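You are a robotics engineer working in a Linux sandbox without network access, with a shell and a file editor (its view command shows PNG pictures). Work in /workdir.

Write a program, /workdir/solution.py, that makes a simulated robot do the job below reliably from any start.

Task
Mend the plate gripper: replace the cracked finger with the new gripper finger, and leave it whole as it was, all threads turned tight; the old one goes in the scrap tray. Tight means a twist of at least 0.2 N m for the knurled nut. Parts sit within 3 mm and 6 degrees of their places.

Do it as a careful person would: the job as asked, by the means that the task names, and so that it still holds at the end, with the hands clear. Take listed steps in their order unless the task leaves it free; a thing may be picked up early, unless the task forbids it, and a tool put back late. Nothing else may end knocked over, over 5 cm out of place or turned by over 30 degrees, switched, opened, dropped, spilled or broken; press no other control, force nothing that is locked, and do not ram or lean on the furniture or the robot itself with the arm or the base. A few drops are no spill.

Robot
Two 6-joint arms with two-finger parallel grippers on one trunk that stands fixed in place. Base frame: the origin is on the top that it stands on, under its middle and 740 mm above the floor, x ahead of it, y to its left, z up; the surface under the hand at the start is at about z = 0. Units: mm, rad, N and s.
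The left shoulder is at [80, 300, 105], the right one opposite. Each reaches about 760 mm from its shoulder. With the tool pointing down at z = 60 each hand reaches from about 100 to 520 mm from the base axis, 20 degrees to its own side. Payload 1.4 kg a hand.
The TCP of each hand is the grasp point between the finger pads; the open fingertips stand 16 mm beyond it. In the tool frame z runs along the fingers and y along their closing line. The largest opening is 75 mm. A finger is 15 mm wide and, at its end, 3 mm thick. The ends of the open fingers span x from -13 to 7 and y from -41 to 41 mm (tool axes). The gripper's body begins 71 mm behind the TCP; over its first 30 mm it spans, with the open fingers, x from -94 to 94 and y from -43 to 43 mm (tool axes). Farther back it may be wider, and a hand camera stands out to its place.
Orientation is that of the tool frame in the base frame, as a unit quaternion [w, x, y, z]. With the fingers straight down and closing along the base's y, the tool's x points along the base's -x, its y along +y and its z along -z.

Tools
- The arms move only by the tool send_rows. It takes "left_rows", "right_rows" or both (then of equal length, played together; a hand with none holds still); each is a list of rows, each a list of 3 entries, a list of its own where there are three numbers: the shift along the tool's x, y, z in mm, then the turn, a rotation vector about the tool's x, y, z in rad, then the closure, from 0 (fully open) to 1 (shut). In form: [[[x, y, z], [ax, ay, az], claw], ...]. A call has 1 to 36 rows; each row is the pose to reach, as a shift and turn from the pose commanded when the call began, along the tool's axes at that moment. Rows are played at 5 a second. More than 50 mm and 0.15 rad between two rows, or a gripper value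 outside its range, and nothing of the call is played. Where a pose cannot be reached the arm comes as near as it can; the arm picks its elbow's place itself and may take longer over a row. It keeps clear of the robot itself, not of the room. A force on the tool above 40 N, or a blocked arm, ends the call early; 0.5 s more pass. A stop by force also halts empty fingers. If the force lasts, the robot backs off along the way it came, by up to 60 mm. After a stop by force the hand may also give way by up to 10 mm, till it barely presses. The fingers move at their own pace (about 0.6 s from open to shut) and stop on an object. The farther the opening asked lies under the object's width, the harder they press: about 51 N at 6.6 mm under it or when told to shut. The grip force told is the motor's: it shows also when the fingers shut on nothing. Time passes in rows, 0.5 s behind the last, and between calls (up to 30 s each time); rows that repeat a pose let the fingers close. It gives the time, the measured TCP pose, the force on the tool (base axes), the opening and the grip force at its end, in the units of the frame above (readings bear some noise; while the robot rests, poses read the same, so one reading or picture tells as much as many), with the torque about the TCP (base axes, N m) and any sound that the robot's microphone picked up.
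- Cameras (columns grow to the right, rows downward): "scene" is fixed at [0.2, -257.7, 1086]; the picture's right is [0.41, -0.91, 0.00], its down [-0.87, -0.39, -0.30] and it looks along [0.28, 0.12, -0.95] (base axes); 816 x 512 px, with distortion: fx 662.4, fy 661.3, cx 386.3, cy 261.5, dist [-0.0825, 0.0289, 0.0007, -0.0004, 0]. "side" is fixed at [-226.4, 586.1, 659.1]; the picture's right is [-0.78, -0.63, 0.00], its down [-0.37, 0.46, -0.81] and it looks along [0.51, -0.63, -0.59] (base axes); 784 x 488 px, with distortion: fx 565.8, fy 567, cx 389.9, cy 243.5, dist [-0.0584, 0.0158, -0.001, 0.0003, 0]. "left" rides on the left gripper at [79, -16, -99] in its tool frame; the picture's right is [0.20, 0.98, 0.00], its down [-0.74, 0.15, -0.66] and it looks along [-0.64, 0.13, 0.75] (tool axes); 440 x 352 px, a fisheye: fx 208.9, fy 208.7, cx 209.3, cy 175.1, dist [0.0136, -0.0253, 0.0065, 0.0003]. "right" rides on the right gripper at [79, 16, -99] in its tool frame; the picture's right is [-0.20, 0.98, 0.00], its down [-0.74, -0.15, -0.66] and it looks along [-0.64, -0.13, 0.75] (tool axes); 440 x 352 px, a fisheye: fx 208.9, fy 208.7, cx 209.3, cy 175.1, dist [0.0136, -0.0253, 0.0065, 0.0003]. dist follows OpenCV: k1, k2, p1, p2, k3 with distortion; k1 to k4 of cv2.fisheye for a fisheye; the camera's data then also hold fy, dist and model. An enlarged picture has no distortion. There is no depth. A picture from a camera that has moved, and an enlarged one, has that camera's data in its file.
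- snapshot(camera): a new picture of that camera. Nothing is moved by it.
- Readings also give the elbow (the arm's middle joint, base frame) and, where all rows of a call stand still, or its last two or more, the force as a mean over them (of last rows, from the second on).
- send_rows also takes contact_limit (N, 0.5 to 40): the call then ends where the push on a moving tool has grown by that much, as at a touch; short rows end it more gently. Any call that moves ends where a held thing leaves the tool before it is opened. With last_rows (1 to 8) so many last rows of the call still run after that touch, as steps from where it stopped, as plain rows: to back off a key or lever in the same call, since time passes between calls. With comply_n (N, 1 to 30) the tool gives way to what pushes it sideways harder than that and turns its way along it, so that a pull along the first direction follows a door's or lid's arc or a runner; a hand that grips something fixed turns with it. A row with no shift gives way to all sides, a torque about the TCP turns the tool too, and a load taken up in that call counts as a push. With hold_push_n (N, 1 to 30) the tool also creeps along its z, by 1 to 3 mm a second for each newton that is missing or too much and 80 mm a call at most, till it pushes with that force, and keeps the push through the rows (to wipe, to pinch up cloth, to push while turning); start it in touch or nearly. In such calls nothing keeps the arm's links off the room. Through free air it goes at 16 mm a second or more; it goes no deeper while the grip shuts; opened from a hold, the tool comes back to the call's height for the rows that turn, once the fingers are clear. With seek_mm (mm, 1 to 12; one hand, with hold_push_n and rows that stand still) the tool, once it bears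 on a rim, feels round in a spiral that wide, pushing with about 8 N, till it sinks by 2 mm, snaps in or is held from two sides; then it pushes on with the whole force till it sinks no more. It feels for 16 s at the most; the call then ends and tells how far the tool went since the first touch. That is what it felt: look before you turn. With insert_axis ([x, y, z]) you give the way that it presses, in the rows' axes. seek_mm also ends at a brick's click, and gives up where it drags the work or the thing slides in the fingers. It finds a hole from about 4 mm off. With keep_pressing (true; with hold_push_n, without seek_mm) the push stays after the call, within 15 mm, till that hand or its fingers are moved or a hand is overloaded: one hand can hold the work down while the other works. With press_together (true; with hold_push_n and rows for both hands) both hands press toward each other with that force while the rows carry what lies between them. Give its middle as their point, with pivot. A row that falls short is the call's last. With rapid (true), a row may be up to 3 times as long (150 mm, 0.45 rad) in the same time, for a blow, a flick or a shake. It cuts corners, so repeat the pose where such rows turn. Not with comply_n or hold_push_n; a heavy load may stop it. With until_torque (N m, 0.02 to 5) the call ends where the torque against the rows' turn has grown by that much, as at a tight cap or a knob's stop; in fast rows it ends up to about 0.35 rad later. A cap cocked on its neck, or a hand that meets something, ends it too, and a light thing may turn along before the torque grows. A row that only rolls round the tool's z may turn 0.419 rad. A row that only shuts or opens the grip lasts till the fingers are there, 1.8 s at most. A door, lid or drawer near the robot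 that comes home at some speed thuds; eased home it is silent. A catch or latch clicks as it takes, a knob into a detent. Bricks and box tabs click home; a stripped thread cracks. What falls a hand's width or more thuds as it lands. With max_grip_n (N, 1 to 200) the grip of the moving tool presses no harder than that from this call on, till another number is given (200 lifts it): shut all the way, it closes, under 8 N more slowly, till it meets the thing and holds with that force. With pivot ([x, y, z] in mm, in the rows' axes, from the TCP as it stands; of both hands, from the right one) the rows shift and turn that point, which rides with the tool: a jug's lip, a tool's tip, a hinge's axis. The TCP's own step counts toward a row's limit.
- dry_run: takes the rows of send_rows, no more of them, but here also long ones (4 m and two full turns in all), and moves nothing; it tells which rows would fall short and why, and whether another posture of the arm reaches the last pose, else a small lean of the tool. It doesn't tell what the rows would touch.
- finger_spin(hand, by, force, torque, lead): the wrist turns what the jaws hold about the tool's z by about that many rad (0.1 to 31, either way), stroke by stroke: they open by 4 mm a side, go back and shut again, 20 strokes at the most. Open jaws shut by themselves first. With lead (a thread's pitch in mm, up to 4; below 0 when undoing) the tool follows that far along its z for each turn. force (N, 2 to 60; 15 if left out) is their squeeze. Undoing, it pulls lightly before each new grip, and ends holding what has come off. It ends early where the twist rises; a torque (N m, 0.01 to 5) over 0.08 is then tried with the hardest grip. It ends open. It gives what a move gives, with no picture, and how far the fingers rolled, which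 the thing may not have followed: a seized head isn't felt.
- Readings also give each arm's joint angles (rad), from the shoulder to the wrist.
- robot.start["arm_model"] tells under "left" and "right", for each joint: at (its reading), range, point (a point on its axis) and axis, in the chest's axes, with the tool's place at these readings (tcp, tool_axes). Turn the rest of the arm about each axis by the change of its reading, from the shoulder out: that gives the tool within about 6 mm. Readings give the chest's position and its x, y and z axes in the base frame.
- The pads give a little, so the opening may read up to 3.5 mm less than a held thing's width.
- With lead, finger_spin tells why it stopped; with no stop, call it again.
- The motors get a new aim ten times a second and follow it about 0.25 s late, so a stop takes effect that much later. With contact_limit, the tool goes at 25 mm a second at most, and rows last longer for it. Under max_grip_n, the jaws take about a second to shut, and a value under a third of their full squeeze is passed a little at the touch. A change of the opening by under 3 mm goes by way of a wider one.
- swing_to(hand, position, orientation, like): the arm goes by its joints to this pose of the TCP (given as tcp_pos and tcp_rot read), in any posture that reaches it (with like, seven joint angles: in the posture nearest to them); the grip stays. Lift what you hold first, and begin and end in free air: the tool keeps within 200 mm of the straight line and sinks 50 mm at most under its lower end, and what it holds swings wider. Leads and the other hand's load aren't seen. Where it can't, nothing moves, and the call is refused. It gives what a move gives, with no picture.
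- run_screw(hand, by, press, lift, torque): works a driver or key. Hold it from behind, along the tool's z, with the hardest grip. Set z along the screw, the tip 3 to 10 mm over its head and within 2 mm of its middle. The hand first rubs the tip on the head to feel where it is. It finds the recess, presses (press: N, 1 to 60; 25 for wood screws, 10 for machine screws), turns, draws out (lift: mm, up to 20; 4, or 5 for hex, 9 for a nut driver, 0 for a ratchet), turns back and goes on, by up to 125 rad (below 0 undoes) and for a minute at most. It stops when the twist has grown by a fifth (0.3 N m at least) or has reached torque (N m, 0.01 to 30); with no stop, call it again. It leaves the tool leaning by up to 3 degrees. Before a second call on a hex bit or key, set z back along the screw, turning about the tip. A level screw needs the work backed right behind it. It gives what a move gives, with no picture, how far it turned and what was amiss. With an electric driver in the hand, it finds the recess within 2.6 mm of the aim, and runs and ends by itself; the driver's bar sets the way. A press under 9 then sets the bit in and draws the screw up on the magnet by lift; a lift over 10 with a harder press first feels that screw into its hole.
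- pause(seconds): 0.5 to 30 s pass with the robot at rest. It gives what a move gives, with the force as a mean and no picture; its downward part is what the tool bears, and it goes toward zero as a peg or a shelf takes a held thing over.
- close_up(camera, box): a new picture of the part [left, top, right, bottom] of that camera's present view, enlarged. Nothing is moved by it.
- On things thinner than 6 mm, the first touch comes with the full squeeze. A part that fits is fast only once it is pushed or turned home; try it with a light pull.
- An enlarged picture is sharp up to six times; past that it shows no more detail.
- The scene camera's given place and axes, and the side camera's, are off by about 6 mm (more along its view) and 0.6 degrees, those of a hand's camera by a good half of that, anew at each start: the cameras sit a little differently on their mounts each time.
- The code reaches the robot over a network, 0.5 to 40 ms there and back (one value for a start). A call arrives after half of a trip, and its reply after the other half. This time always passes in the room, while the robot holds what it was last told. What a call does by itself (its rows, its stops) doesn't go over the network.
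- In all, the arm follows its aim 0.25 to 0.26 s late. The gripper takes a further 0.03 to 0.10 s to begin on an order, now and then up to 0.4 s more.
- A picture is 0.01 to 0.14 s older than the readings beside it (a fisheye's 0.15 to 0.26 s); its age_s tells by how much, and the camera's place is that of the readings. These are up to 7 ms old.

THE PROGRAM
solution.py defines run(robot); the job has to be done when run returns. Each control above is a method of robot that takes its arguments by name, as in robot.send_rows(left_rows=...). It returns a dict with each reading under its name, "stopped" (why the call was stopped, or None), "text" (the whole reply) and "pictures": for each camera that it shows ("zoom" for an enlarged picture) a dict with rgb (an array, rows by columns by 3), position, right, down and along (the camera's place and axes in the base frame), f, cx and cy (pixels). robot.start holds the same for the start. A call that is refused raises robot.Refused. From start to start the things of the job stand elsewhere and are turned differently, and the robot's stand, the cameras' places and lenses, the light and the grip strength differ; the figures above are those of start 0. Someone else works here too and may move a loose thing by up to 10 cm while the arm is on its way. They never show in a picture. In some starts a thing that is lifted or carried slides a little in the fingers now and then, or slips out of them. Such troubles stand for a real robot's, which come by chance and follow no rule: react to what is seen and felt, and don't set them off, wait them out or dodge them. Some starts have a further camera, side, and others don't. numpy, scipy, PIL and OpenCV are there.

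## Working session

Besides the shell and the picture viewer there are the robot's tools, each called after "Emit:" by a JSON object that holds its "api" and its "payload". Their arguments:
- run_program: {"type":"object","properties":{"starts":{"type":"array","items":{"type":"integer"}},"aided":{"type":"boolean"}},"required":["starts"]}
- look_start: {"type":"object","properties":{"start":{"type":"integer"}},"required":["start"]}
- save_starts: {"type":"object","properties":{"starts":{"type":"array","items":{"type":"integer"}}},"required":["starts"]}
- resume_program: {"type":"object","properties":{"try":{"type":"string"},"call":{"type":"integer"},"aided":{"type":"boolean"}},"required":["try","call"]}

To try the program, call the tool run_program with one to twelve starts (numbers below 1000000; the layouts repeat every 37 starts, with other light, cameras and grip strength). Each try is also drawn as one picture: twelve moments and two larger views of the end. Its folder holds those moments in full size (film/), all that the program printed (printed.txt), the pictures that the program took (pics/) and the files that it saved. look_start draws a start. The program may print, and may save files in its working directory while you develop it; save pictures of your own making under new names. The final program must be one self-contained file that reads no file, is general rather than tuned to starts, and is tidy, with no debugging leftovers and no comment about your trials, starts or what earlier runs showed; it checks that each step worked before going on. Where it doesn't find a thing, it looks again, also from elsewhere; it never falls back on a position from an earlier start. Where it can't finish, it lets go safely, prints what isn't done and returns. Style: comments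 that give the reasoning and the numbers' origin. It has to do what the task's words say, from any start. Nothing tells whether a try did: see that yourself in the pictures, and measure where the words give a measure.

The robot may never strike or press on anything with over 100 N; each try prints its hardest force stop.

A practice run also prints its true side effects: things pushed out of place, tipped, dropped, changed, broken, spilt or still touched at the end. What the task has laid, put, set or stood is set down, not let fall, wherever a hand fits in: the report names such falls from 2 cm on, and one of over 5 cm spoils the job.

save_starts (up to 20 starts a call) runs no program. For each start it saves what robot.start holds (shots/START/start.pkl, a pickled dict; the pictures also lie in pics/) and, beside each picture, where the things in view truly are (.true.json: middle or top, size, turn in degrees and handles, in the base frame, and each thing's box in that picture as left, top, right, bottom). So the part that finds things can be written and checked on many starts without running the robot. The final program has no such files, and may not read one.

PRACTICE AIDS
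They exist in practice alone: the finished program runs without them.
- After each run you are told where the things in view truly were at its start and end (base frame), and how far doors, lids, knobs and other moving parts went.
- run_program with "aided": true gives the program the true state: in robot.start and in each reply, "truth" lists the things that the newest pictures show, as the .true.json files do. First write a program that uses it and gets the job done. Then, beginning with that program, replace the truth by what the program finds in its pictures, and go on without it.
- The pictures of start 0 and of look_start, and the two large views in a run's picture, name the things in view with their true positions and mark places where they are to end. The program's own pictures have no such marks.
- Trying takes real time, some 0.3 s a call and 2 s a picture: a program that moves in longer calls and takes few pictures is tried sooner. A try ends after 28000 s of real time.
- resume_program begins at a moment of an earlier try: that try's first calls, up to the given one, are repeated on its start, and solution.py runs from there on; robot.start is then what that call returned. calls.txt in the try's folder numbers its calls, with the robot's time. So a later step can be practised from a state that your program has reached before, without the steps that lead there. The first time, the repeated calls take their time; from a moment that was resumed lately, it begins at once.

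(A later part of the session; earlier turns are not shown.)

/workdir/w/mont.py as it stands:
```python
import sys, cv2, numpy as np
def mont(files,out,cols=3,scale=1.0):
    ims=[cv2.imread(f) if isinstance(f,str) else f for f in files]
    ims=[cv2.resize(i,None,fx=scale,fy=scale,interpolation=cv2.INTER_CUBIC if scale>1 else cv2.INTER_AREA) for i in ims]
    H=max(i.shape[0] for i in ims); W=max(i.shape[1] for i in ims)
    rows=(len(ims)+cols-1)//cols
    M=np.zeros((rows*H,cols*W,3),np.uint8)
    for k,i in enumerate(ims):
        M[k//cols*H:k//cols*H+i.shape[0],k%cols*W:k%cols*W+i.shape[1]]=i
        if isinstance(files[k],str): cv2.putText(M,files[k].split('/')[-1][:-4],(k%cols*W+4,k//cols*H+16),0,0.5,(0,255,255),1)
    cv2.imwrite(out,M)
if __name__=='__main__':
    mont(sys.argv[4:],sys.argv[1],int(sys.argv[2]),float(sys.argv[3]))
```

```bash
cd /workdir && cat src/i_job.py; cat src/g_hands.py
```

```text
# ---------------------------------------------------------------- the job

TIGHT = 0.2  # N m, from the task


class Job(Handler):
    """Works out each next step from where the things are, so that it can carry on after a mishap."""

    def __init__(self, robot):
        super().__init__(robot)
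        self.fitted = []  # the parts that were put on, and seen to sit right
        self.tight = []   # the nuts whose twist was measured
        self.tried_other = self.inspected = False

    def scrapped(self):
        if self.tray.T is None or self.old.T is None or self.old.holder:
            return False
        corners = apply(inv(self.tray.T) @ self.old.T, self.old.shape.corners)
        return (np.abs(corners) < [95, 55, 32]).all()

    def undo_nut(self):
        spanner = Spanner(self, self.nut)
        spanner.undo()
        spanner.arm.go(raised(spanner.arm.tool(), self.lift_off(self.nut.where()) + 3), 30)
        self.look(spanner.arm, self.nut)

    def scrap(self):
        places = [flat(0, 0, TRAY_FLOOR, yaw + aside) @ self.old.stance()
                  for aside in (0, 0.25, -0.25) for yaw in (0, np.pi)]
        arm, goal = self.bring(self.old, [self.tray.T @ place for place in places], FLOAT)
        place = inv(self.tray.T) @ goal
        self.travel(arm, raised(goal @ inv(self.old.T), 50))
        self.expect(arm, self.tray)
        self.lay(arm, self.old, self.tray.T @ place)

    def put_on(self, part):
        if part.stance() is not part.stances[0]:
            return self.right(part)
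        yaws = np.arange(12) * np.pi / 6 if part is self.nut else [0]
        arm, seat = self.bring(part, [self.seat(part) @ flat(0, 0, 0, yaw) for yaw in yaws], 0)
        if not self.insert(arm, part, seat):
            return self.set_aside(part)  # to take it afresh
        self.let_go(arm)
        part.T = raised(seat, THREAD * (part is self.nut))
        arm.go(raised(arm.tool(), HOVER))
        self.expect(arm, part)
        if self.seated(part, THREAD * (part is self.nut)):
            self.fitted.append(part)

    def do_up_nut(self):
        spanner = Spanner(self, self.nut)
        tight = spanner.do_up(TIGHT + 0.18)  # the joints' friction varies by 0.1 N m
        spanner.leave()
        self.expect(spanner.arm, self.nut)
        if tight and self.seated(self.nut):
            self.tight.append(self.nut)
        else:  # it has jammed or hasn't taken, and comes off again
            self.fitted.remove(self.nut)

    def check_other_nut(self):
        """All threads are to end tight. This one is turned by less than the 30 degrees that count as a change."""
        spanner = Spanner(self, self.other_nut)
        spanner.approach(spanner.high)
        most = max(0.4 + self.other_nut.turned, 0.06)  # what is left of 0.4 rad, if the jaws have slipped off before
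        # A reading at rest may sag to half of the true twist. Then the wrist is wound up again, by 0.05 rad,
        # which makes 0.4 N m and turns the nut by about a degree.
        again = (spanner.feel(spanner.yaw() - 0.05) for _ in range(3))
        if spanner.tighten(TIGHT + 0.15, most) > TIGHT or any(twist > TIGHT for twist in again):
            self.tight.append(self.other_nut)
        self.tried_other = True
        spanner.leave()

    def step(self):
        """Does the next thing; tells whether there was one."""
        in_the_way = [part for part in (self.nut, self.clamp) if not self.on_table(part)]
        to_fit = [part for part in (self.new, self.clamp, self.nut) if part not in self.fitted]
        if self.nut in to_fit and not self.nut.holder and self.on_stud(self.nut.T):
            self.undo_nut()
        elif not self.scrapped():
            self.set_aside(in_the_way[0]) if in_the_way else self.scrap()
        elif to_fit:
            self.put_on(to_fit[0])
        elif self.nut not in self.tight:
            self.do_up_nut()
        elif not self.tried_other:
            self.check_other_nut()
        elif not self.inspected:
            self.review()
            self.inspected = True
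        else:
            return False
        return True

    def work(self):
        self.survey()
        troubles, mishap = [], False
        for _ in range(40):  # the job has ten steps; the rest is for mishaps
            try:
                if mishap:
                    self.review()
                    self.fitted = [part for part in self.fitted if self.on_stud(part.T)]
                mishap = False
                if not self.step():
                    return
            except Lost as lost:
                self.missing.update(lost.args)
                mishap = True
            except (Trouble, self.robot.Refused) as trouble:  # a thing may not be where it was thought to be
                troubles, mishap = troubles + [trouble], True
                if len(troubles) > 3:
                    raise
        raise Trouble("too much went wrong")

    def stand_down(self):
        """Sets down what is still held, else just where it is, and takes the hands out of the way."""
        for arm in self.arms:
            with suppress(Trouble, Lost):
                if arm.load:
                    self.set_aside(arm.load)
            if arm.load:
                arm.go(self.rested(arm.load, arm.load.where()) @ inv(arm.load.T), 30)
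                self.let_go(arm)
                arm.go(backed(arm.tool(), HOVER))
            self.park(arm)

    def undone(self):
        checks = [(self.scrapped(), "the cracked finger is not in the tray")]
        checks += [(part in self.fitted, "the %s is not fitted" % part.name) for part in (self.new, self.clamp)]
        checks += [(nut in self.tight, "the %s is not known to be tight" % nut.name)
                   for nut in (self.nut, self.other_nut)]
        return [text for done, text in checks if not done]


def run(robot):
    job = Job(robot)
    for stage in (job.work, job.stand_down):
        try:
            stage()
        except Exception as trouble:  # whatever it is, the hands still have to let go safely
            print("Stopped:", trouble)
    print("Not done: " + "; ".join(job.undone()) if job.undone() else "The plate gripper is mended.")


# ---------------------------------------------------------------- handling parts

class Handler(Planner):
    """Takes parts up, carries them and puts them down or on, looking before and after each move."""

    def expect(self, arm, thing=None):
        """Makes sure of a thing, or else of the unit, by the hand's camera. Glare or a shadow may spoil
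        one view, so it also looks from higher up and from either side, and then comes back."""
        here = arm.tool()
        if self.look(arm, thing):
            return
        for yaw in (0.7, -0.7):
            corners = self.route(arm, raised(here, 30) @ flat(0, 0, 0, yaw))
            if corners:
                self.travel(arm, arm.tool(corners[-2]))  # the last pose of the route that is known to be free
                if self.look(arm, thing):
                    return self.travel(arm, here)
        raise Lost(thing or self.unit)

    def take(self, arm, part, grip):
        """Notes that the shut jaws hold a part. They have drawn it to their middle, and rolled it square
        to the nearest faces that are as far apart as they are."""
        hold = min(part.holds, key=lambda hold: norm(hold - grip[:3, 3]))
        part.T, part.holder = inv(arm.tool()) @ part.T, arm
        part.T[1, 3] -= apply(part.T, hold)[1]
        askew = wrapped(4 * np.arctan2(grip[2, 1], grip[1, 1])) / 4
        if part is not self.nut and abs(grip[0, 1]) < 0.5 and abs(askew) > 0.1:
            rolled = [part.T @ nudge([*hold, roll, 0, 0]) @ pose(-np.array(hold))
                      for roll in (askew, askew - np.sign(askew) * np.pi / 2)]
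            part.T = min(rolled, key=lambda T: abs(part.width(inv(T)) - arm.opening))
        part.held, arm.load, arm.held_width = part.T, part, arm.opening

    def let_go(self, arm, jaw_room=JAW_ROOM):
        part = arm.load
        part.T, part.holder, arm.load = part.where(), None, None
        arm.relax()
        arm.grip(arm.opening + jaw_room)

    def reach_for(self, arm, part, grip):
        """Brings the open jaws down round a part, as far as they get; gives the pose that they were meant for."""
        self.use(arm)
        arm.grip(part.width(grip) + (JAW_ROOM if self.serves(arm, part, grip, part.T) else TIGHT_ROOM))
        self.travel(arm, backed(part.T @ grip, HOVER))
        upward = part.T[:3, 2]
        for _ in range(3):
            self.expect(arm, part)
            if norm(part.T[:3, 2] - upward) > 0.17:  # it lies otherwise than the grip was chosen for
                raise Lost()
            above = backed(part.T @ grip, HOVER - 8)
            aside = norm(twist(inv(above) @ arm.tool())[:2])
            arm.go(above)
            if aside < 4:  # else the picture was taken too far aside to trust
                break
        if arm.go(part.T @ grip, 40):
            raise Lost(part)
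        return part.T @ grip

    def grasp(self, arm, part, grip):
        goal, opening = self.reach_for(arm, part, grip), arm.opening
        if arm.height() > goal[2, 3] + 6:  # a jaw has landed on something
            raise Lost(part)
        arm.settle(goal, 1.0)
        # Where only the jaws' tips can hold it, they feel for the table; they must not bear on it as they shut.
        if apply(goal, arm.hull(opening))[:, 2].min() < 3.5 and not arm.pressing:
            arm.go(raised(goal, -3), 20)
        if arm.pressing:
            arm.relax()
        arm.grip(0)
        if not CLAMP_THICK - PAD_GIVE < arm.opening < part.width(grip) + PAD_GIVE:  # no part is thinner than the clamp
            arm.grip(opening)
            raise Lost(part)
        self.take(arm, part, grip)

    def pick(self, arm, part, grip):
        self.grasp(arm, part, grip)
        arm.go(raised(arm.tool(), self.lift_off(part.where()) + 3), 30)
        self.look(arm, part)

    def shift(self, part):
        """Slides a part away from something low that it lies against. A jaw may stand on that, and pinch its top."""
        arm, grip = next((option for height in (2, 5) for option in self.options(part) if self.serves(
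            option[0], part, option[1], raised(part.T, height), TIGHT_ROOM)), (None, None))
        if arm is None:
            raise Trouble("no hand gets at the %s" % part.name)
        goal, opening = self.reach_for(arm, part, grip), arm.opening
        points = apply(part.T, part.shape.points)
        ways = lathe(0, 0, (25, 0), sides=12)
        way = max(ways, key=lambda way: sum(self.room(points + k * way, part) for k in (1, 2)))
        arm.grip(0)
        arm.go(pose(way) @ goal, 25)
        arm.relax()
        arm.grip(opening)
        part.T = pose(way) @ part.T
        raise Lost(part)

    def lay(self, arm, part, goal, end=None):
        """Sets the held part down on a level surface, from where it may tip on to pose end."""
        self.travel(arm, raised(goal @ inv(part.T), 22))
        self.look(arm, part)
        tool = goal @ inv(part.T)
        tips = apply(tool, arm.hull(arm.opening))[:, 2].min()
        # Aimed 3 mm too low, which is about 3 N on this soft arm, so that it surely touches.
        arm.go(raised(tool, max(apply(goal, part.shape.corners)[:, 2].min() - tips, 0) - 3), 30, hold=2)
        self.let_go(arm, JAW_ROOM * (1 if end is None else 2))
        part.T = goal if end is None else end
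        arm.go(backed(tool, HOVER))
        self.expect(arm, part)

    def lower(self, arm, part, seat, top, aim, enough):
        """Lowers the held part over a pin whose top is at that height; tells whether it got under enough.
        A pin's chamfer catches 1.8 mm, and the gears' play may leave the hand farther off than that. The arm
        is too soft to slide a part about on the pin, but for its wrist, so it lifts it and aims anew by the picture."""
        allowance = np.zeros(6)
        for attempt in range(7):
            for height in [top + 3, aim][attempt == 0:]:
                arm.go(moved(raised(seat, height - seat[2, 3]), allowance) @ inv(part.T), 20)
            if attempt:
                arm.rock(0.06)  # moves the part by 3 mm to each side
            self.look(arm, part)
            at = part.where()
            if at[2, 3] < enough:
                return True
            if -3.5 < at[2, 3] - top < 9:  # it stands on the pin, which tells its distance from the camera
                ray = at[:3, 3] - arm.camera()[:3, 3]
                at = pose(ray * (np.clip(at[2, 3], top, top + 1) - at[2, 3]) / ray[2]) @ at
                part.T = part.held = inv(arm.tool()) @ at
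            allowance = np.clip(allowance + 0.7 * gap(at, seat) * [1, 1, 0, 0, 0, 1], -4, 4)
        return False

    def insert(self, arm, part, seat):
        """Lowers the held part over the stud, by the sight of both in one picture; tells whether it went on."""
        def above_stud(height):
            return raised(seat, STUD_TOP + height - seat[2, 3]) @ inv(part.T)

        self.travel(arm, above_stud(14))
        for height in (5, 3):
            if not (self.look(arm, part) or self.look(arm, part)):
                return False
            arm.go(above_stud(height), 20)
        # The soft arm presses with 1 to 4 N for each mm that it is aimed too low. The nut stops on its thread.
        if self.lower(arm, part, seat, STUD_TOP, STUD_TOP - 7, STUD_TOP - 3.5) and (
                part is self.nut or self.lower(arm, part, seat, PIN_TOP, seat[2, 3] - 3, seat[2, 3] + 4.5)):
            return True
        arm.go(above_stud(10), 30)
        return False

    def bring(self, part, goals, float_by):
        """Gets a part into a hand that can take it to one of the goals; gives the arm and that goal."""
        for _ in range(5):
            try:
                if part.misses % 3 == 2 and not self.on_stud(part.T):
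                    self.shift(part)
                arm, grip, goal, final = self.plan(part, goals, float_by)
                if not part.holder:
                    self.pick(arm, part, grip)
            finally:
                part.misses = 0 if part.holder else part.misses + 1
            if norm(twist(grip @ part.T)[3:]) > 0.2:  # it has rolled or pivoted in the jaws, so the plan may not hold
                continue
            if final:
                return arm, goal
            self.lay(arm, part, goal)
        raise Trouble("no way was found to carry the %s" % part.name)

    def set_aside(self, part, suits=lambda T: True, choice=300):
        arm, goal = self.bring(part, list(islice(filter(suits, self.free_places(part, part.centre())), choice)), FLOAT)
        self.lay(arm, part, goal)

    def tip_over(self, part):
        """Gives a part a quarter turn towards the right way up: it is set down tilted past its balance, which is at
        0.5 rad for a finger on its edge. The nut would wobble and roll away, so it is set down almost level."""
        roll, stance = roll_of(part.stance()), part.stance()
        way, (angle, float_by) = -np.sign(roll), (2 * STEEPEST, 0) if part is self.nut else (0.95, FLOAT)
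        # A leaning hand needs much room, so the places are picked from a wide area.
        places = [T @ inv(stance) for T in islice(self.free_places(part, part.centre()), 0, 2100, 7)]
        arm, goal = self.bring(part, [T @ part.lying(roll + way * angle) for T in places], float_by)
        self.lay(arm, part, goal, goal @ inv(part.lying(roll + way * angle)) @ part.lying(roll + way * np.pi / 2))

    def turn_over(self, part):
        """Turns a finger over like a page. Held by its head, it is swung till it points down and 0.25 rad beyond.
        Then its tip is set on the table, which pivots it on in the jaws while the head comes down."""
        length, steep, stance = HEAD - TIP, np.pi / 2 - 0.25, part.stance()
        # The tool leans back to take it, so that it needn't lean as far forward. It pivots 12 mm beyond the TCP.
        grip = backed(nudge([HEAD, 0, FINGER_THICK / 2, roll_of(stance), 0, 0]) @ downward((0, 0, 0), 0, -0.5), 12)
        angles = steep * np.linspace(1, 0, 25) ** 1.5  # slower towards the table, which the tips stay just above
        descent = [backed(downward((TIP + length * np.cos(a), 0, length * np.sin(a) + np.interp(a, [0, 0.3], [8, 2])),
                                   np.pi, np.interp(a, [0, 0.95], [0.3, np.pi - steep - 0.5])), 12) for a in angles]

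        def takers(T):
            return [arm for arm in self.arms if self.serves(arm, part, grip, T)]

        if not (self.on_table(part) and takers(part.T)):
            errors = [flat(x, y, 0, x * y / 1000) for x in (10, -10) for y in (10, -10)]  # in laying it down
            return self.set_aside(part, lambda T: all(takers(T @ error) for error in errors), 100)
        arm, opening = takers(part.T)[0], part.width(grip) + JAW_ROOM
        ends = (T @ inv(stance) @ part.stances[0] for T in self.free_places(part, part.centre()))
        end = next((T for T in ends if all(self.clear(arm, T @ tool, opening, part) for tool in descent[::3])), None)
        if end is None:
            raise Trouble("there is no room to turn the %s over" % part.name)
        self.pick(arm, part, grip)
        self.travel(arm, raised(end @ descent[0], 20))
        arm.go(end @ descent[0], 30)
        arm.send([], 3, max_grip_n=12)  # enough to carry it, and under 1 N at its tip pivots it
        try:
            arm.follow(arm.through([end @ tool for tool in descent]), 2)
            self.let_go(arm)
        finally:
            arm.send([], 1, max_grip_n=200)
        part.T = end
        arm.go(backed(arm.tool(), HOVER))
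        self.expect(arm, part)

    def right(self, part):
        """One step towards getting a part the right way up."""
        upside_down = abs(roll_of(part.stance())) > 2
        self.turn_over(part) if upside_down and part is not self.nut else self.tip_over(part)
```

```bash
cd /workdir && P=runs/061_start1069/pics; python3 w/mont.py /tmp/m.png 4 0.8 $P/105_right.png $P/133_zoom.png $P/148_zoom.png $P/154_right.png $P/165_zoom.png $P/181_zoom.png $P/191_zoom.png $P/196_zoom.png; cat src/d_arm.py
```

```text
# ---------------------------------------------------------------- an arm

# How far each joint stays behind its aim on account of friction, going up and going down (rad).
# These are means over long free moves; each arm refines them as it goes.
FRICTION = np.array([[0.006, 0.020, 0.013, 0.014, 0.016, 0.014],
                     [-0.006, -0.021, -0.021, -0.014, -0.015, -0.013]])
JOINTS = [0, 1, 3, 4, 5, 6]  # the third of the seven readings is no joint on this arm
LEVER = np.array([1, 1, 1, 150, 150, 150])  # weighs a turn as the shift that it makes 150 mm away
ROW = np.array([42, 0.135])  # a row may be 50 mm and 0.15 rad long
PAD_GIVE = 3.5  # the opening may read so much less than what is held


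class Arm:
    """Moves one hand to true poses, although its joints rub and its readings are off.

    Friction: every joint is aimed beyond its goal by as much as it stays behind.
    Readings: the true pose is that of the joints plus an offset each, on a base that is
    shifted a little. A Kalman filter learns these twelve numbers from the hand's camera.
    """

    def __init__(self, robot, side):
        self.robot, self.side = robot, side
        model, chest = robot.start["arm_model"][side], np.array(robot.start["chest position"])
        self.zero = np.array(model["at"])[JOINTS]
        self.points = np.array(model["point"])[JOINTS] + chest
        self.axes = unit(np.array(model["axis"])[JOINTS])
        self.zero_tool = pose(model["tcp"] + chest, Rotation.from_matrix(np.array(model["tool_axes"]).T).as_matrix())
        self.base = self.points[0] * [1, 1, 0]
        # Room at the stops for the friction's lead; the elbow is straight at 0.24 and is kept bent.
        self.low, self.high = np.array(model["range"])[JOINTS].T + [[0.035], [-0.035]]
        self.low[2] = 0.55
        self.friction = FRICTION.copy()
        self.error = np.zeros(12)
        self.doubt = np.diag(np.r_[[0.04] * 6, 12, 12, 2, 0.005, 0.005, 0.015] ** 2)
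        self.claw, self.load, self.calibrated = 0.0, None, False
        self.read(robot.start)
        self.aim = None  # the joint angles of the commanded pose
        self.lens = View(robot.start["pictures"][side])
        self.eye = inv(self.read_tool) @ self.lens.pose  # the camera's pose in tool axes
        self.body = Shape(body_solids(self.eye[:3, 3]), 12).points
        self.jaw = Shape(jaw_solids(0)[:2], 5).points

    # -- kinematics

    def links(self, q):
        """The tool's pose at joint angles q, with a point on each joint's axis and the axes."""
        T, points, axes = np.eye(4), [], []
        for point, axis, angle in zip(self.points, self.axes, q - self.zero):
            points.append(apply(T, point))
            axes.append(T[:3, :3] @ axis)
            R = cv2.Rodrigues(axis * angle)[0]
            T = T @ pose(point - R @ point, R)
        return T @ self.zero_tool, np.array(points), np.array(axes)

    def jacobian(self, q):
        T, points, axes = self.links(q)
        return np.c_[np.cross(axes, T[:3, 3] - points), axes].T

    def tool(self, q=None):
        """The true pose of the tool, at the present readings or at q."""
        return nudge(self.error[6:]) @ self.links((self.q if q is None else q) + self.error[:6])[0]

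    def camera(self):
        return self.tool() @ self.eye

    def height(self):
        return self.tool()[2, 3]

    def bearing(self, point):
        return np.arctan2(point[1] - self.base[1], point[0] - self.base[0])

    def distance(self, point):
        return norm((point - self.base)[:2])

    def solids(self):
        """A rough hull of the arm as it stands, to tell what it hides."""
        T, points, _ = self.links(self.q)
        cube = box(-35, 35, -35, 35, -35, 35)
        hand = body_solids(self.eye[:3, 3]) + jaw_solids(self.opening)
        return [(np.vstack([a + cube, b + cube]), WHITE) for a, b in zip(points[1:], points[2:])] + [
            (apply(T, corners), colours) for corners, colours in hand]

    def hull(self, opening):
        """Points on the edges of the hand, in tool axes."""
        jaw = self.jaw + [0, opening / 2, 0]
        return np.vstack([jaw, jaw * [1, -1, 1], self.body])

    def joints(self, T, near=None, lean=False):
        """Readings at which the tool truly has pose T, or None where there are none.
        With lean, the tool may tilt by up to half a radian where the reach needs it."""
        if near is None:  # the first joint sets the bearing, and the last one takes it out of the yaw
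            bearing = self.bearing(T[:3, 3])
            near = np.r_[bearing, self.zero[1:5], wrapped(bearing - heading(T) + np.pi)]
        goal = inv(nudge(self.error[6:])) @ T
        weight = np.array([1, 1, 1, 10, 10, 150]) if lean else LEVER

        def off(q):
            return gap(goal, self.links(q + self.error[:6])[0])

        def slope(q):
            J = self.jacobian(q + self.error[:6])
            J[3:] -= np.cross(off(q)[3:], J[3:], axis=0) / 2  # turns don't simply add while some tilt is left
            return weight[:, None] * J

        fit = least_squares(lambda q: weight * off(q), np.clip(near, self.low + 1e-6, self.high - 1e-6), slope,
                            bounds=(self.low, self.high), xtol=1e-4, ftol=1e-3, max_nfev=40)
        return fit.x if norm(fit.fun) < (5 if lean else 0.3) else None

    def between(self, a, b, step):
        """Joint angles from a to b, in steps that move the hand by about that many mm."""
        n = int(norm(LEVER * (self.jacobian((a + b) / 2) @ (b - a))) / step) + 1
        return [a + (b - a) * (i + 1) / n for i in range(n)]

    def read(self, reply):
        """Takes in a reply. The joints read to 0.1 degree only; the tool's pose refines them."""
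        side = self.side
        self.read_tool = pose(reply[side + "_tcp_pos"],
                              Rotation.from_quat(np.roll(reply[side + "_tcp_rot"], -1)).as_matrix())
        q = np.array(reply[side + "_joint angles"])[JOINTS]
        weight = 1 / np.array([0.12] * 3 + [0.001] * 3)
        A = np.vstack([weight[:, None] * self.jacobian(q), np.eye(6) / 0.0006])
        b = np.r_[weight * gap(self.links(q)[0], self.read_tool), np.zeros(6)]
        self.q = q + np.linalg.lstsq(A, b, rcond=None)[0]
        self.opening = reply[side + "_gripper_width"]
        self.torque = np.array(reply[side + "_torque"]) @ self.read_tool[:3, 2]  # about the tool's z
        self.pressing = reply[side + "_contact_force"][2] > 11  # downward; in free air friction shows as up to 7 N

    def learn(self, tool, noise):
        """Takes in a true pose of the tool that was seen, with its covariance (base axes)."""
        # The gears have about 0.2 degree of play, so a part of each offset is new every time.
        self.doubt[:6, :6] += np.eye(6) * 0.003 ** 2
        now = self.tool()
        H = np.c_[self.jacobian(self.q + self.error[:6]), np.eye(6)]
        H[:3, 9:] = np.cross(np.eye(3), now[:3, 3]).T
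        gain = self.doubt @ H.T @ inv(H @ self.doubt @ H.T + noise)
        self.error += gain @ gap(now, tool)
        self.doubt -= gain @ H @ self.doubt

    # -- motion

    def anchor(self):
        """Rows count from the commanded pose, which no reading tells: this sets it to the present one."""
        self.aim = np.clip(self.q, self.low, self.high)
        T = self.links(self.aim)[0]
        with suppress(self.robot.Refused):  # close to the robot's body; the stop there has set it nearly so
            self.read(self.robot.swing_to(hand=self.side, position=T[:3, 3].tolist(),
                                          orientation=np.roll(Rotation.from_matrix(T[:3, :3]).as_quat(), 1).tolist()))

    def send(self, aims, hold=1, **options):
        """Plays a list of joint aims as rows; gives the reason where they were stopped."""
        if self.aim is None:
            self.anchor()
        longest = ROW * (3 if options.get("rapid") else 1)
        poses, last = [], self.aim
        for aim in aims:
            step = gap(self.links(last)[0], self.links(aim)[0])
            n = int(max([norm(step[:3]), norm(step[3:])] / longest)) + 1
            poses += [last + (aim - last) * (i + 1) / n for i in range(n)]
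            last = aim
        poses += [last] * hold
        stopped = None
        while poses and not stopped:
            part, poses = poses[:36], poses[36:]
            back = inv(self.links(self.aim)[0])
            steps = [twist(back @ self.links(q)[0]) for q in part]
            rows = [[s[:3].tolist(), s[3:].tolist(), self.claw] for s in steps]
            reply = self.robot.send_rows(**{self.side + "_rows": rows}, **options)
            self.read(reply)
            self.aim = part[-1]
            stopped = reply["stopped"] or ("out of reach" if "out of reach" in reply["text"] else None)
        if stopped:
            self.anchor()
        if self.load and self.opening < self.held_width - PAD_GIVE:
            thing = self.load
            thing.T, thing.holder, self.load = thing.where(), None, None
            raise Lost(thing)
        return stopped

    def follow(self, path, hold=1, **options):
        """Goes through joint angles, each joint aimed ahead by its friction in the way that it goes."""
        aims, last, self.way = [], self.q, np.zeros(6)
        for q in path:
            moving = np.abs(q - last) > 0.0004
            self.way = np.where(moving, np.sign(q - last), self.way)
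            lead = np.select([self.way > 0, self.way < 0], self.friction, self.friction.mean(0))
            if not aims:  # take up the friction first, so that all joints set off together
                aims.append(last + lead)
            aims.append(q + lead)
            last = np.where(moving, q, last)
        return self.send(aims, hold, **options)

    def through(self, poses, lean=False):
        """Joint angles for poses that follow on from the present one."""
        path = [self.q]
        for T in poses:
            q = self.joints(T, path[-1], lean)
            path.append(self.joints(T, path[-1], True) if q is None else q)
            if path[-1] is None:
                raise Trouble("a place is out of the %s arm's reach" % self.side)
        return path[1:]

    def go(self, goal, speed=60, hold=1):
        """Goes along the straight line to a pose, at that many mm a second."""
        start = self.tool()
        step = gap(start, goal)
        n = int(max(norm(step[:3]) / (speed * 0.2), norm(step[3:]) / 0.11)) + 1
        return self.follow(self.through([moved(start, step * (i + 1) / n) for i in range(n)]), hold)

    def settle(self, goal, tolerance=0.5, tries=4):
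        """Brings the tool to rest on a pose nearby, unless it presses on something."""
        target = self.through([goal])
        for _ in range(tries):
            off = gap(self.tool(), goal)
            if self.pressing or norm(off[:3]) < tolerance and norm(off[3:]) < 0.015 * tolerance:
                break
            before = self.q
            if self.follow(target):
                break
            for j in np.flatnonzero(self.way):
                row, lag = int(self.way[j] < 0), self.aim[j] - self.q[j]
                if (self.q - before)[j] * self.way[j] > 0.001 or abs(lag) > abs(self.friction[row, j]):
                    self.friction[row, j] += 0.8 * (lag - self.friction[row, j])
            self.friction = np.clip(self.friction / FRICTION, 0.4, 1.6) * FRICTION

    def rock(self, angle):
        """Rolls the wrist to and fro, and keeps pressing as it does."""
        self.send([self.aim + [0, 0, 0, 0, 0, roll * angle] for roll in (0.5, 1, 1, 0.3, -0.3, -1, -1, -0.5, 0)])

    def relax(self):
        """Stops pushing, so that the hand stays where it is when it lets go."""
        self.send([self.q], 0)

    def grip(self, opening):
        """Sets the jaws, with the arm at rest."""
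        self.claw = float(np.clip(1 - opening / 75, 0, 1))
        self.send([], 3)
```

View /tmp/m.png

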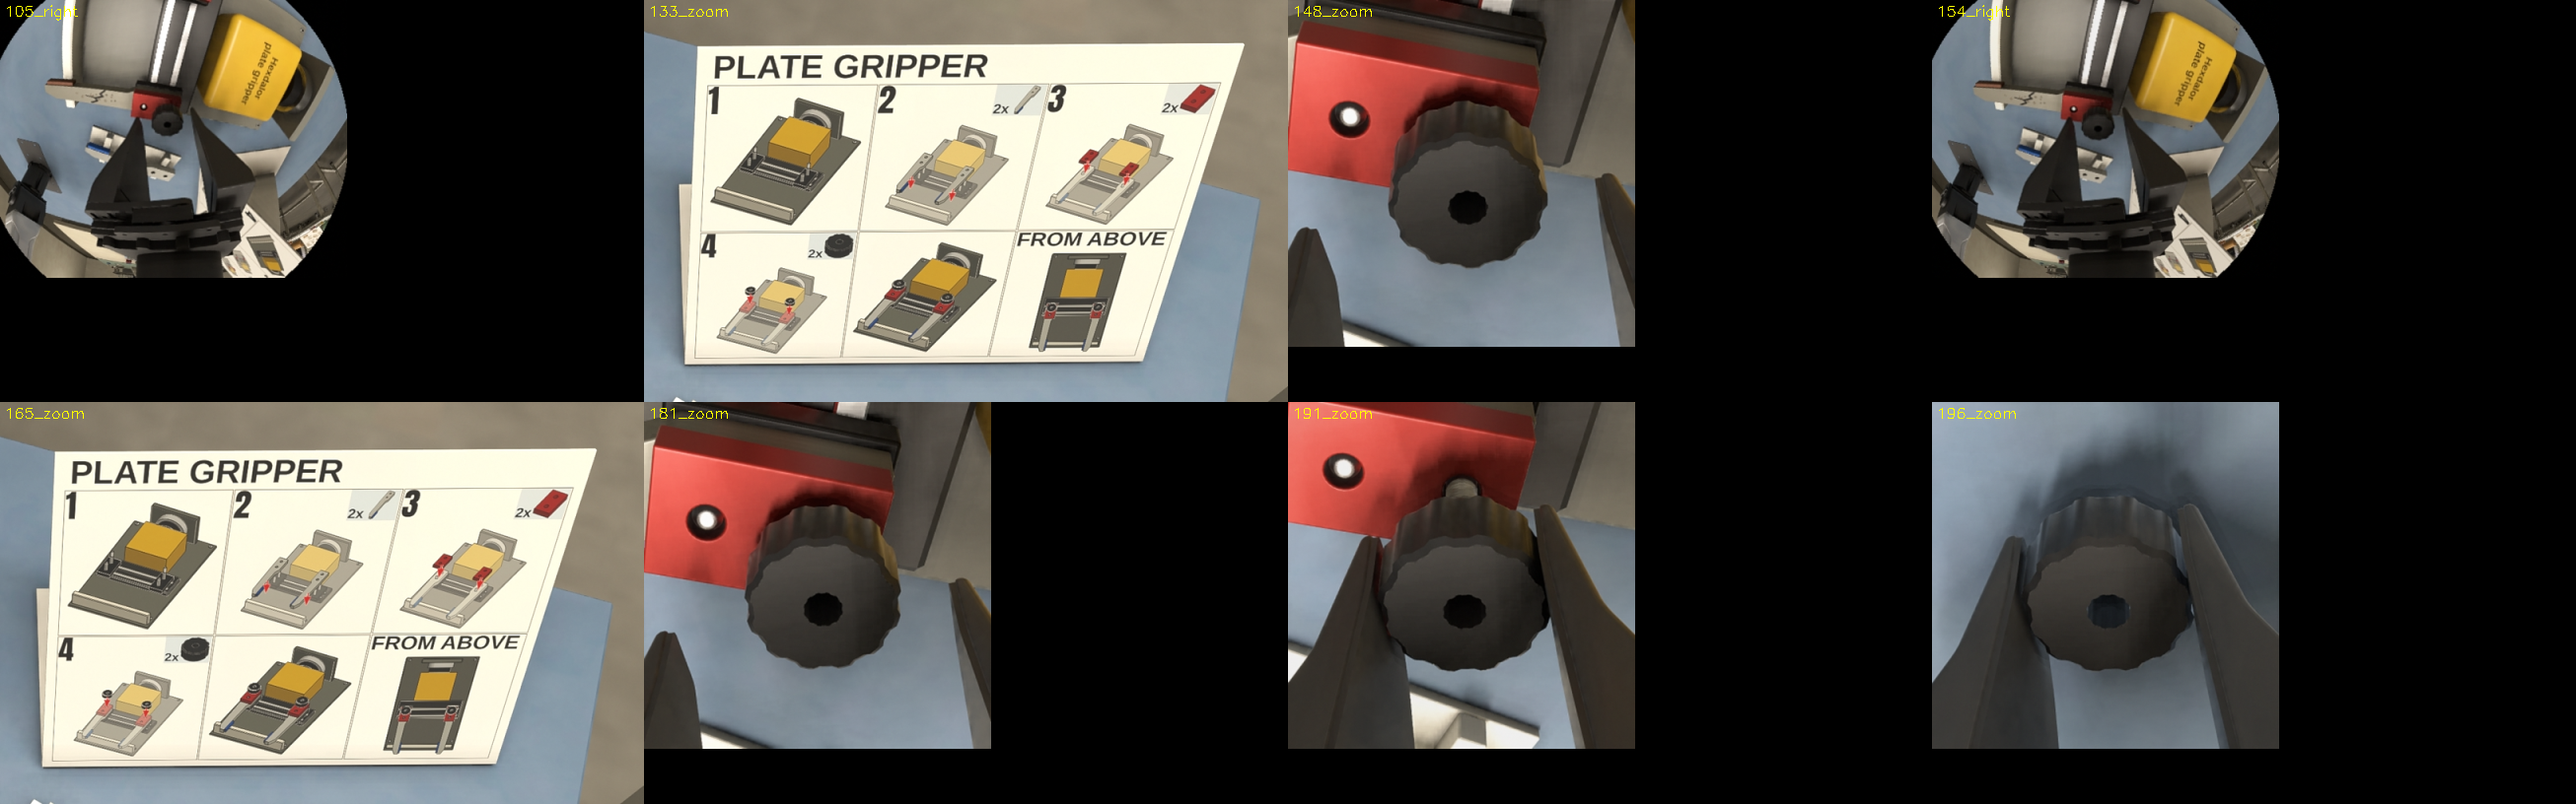

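```bash
cd /workdir && cmp solution.py runs/061_start1058/solution.py && echo same
```

```text
same
```

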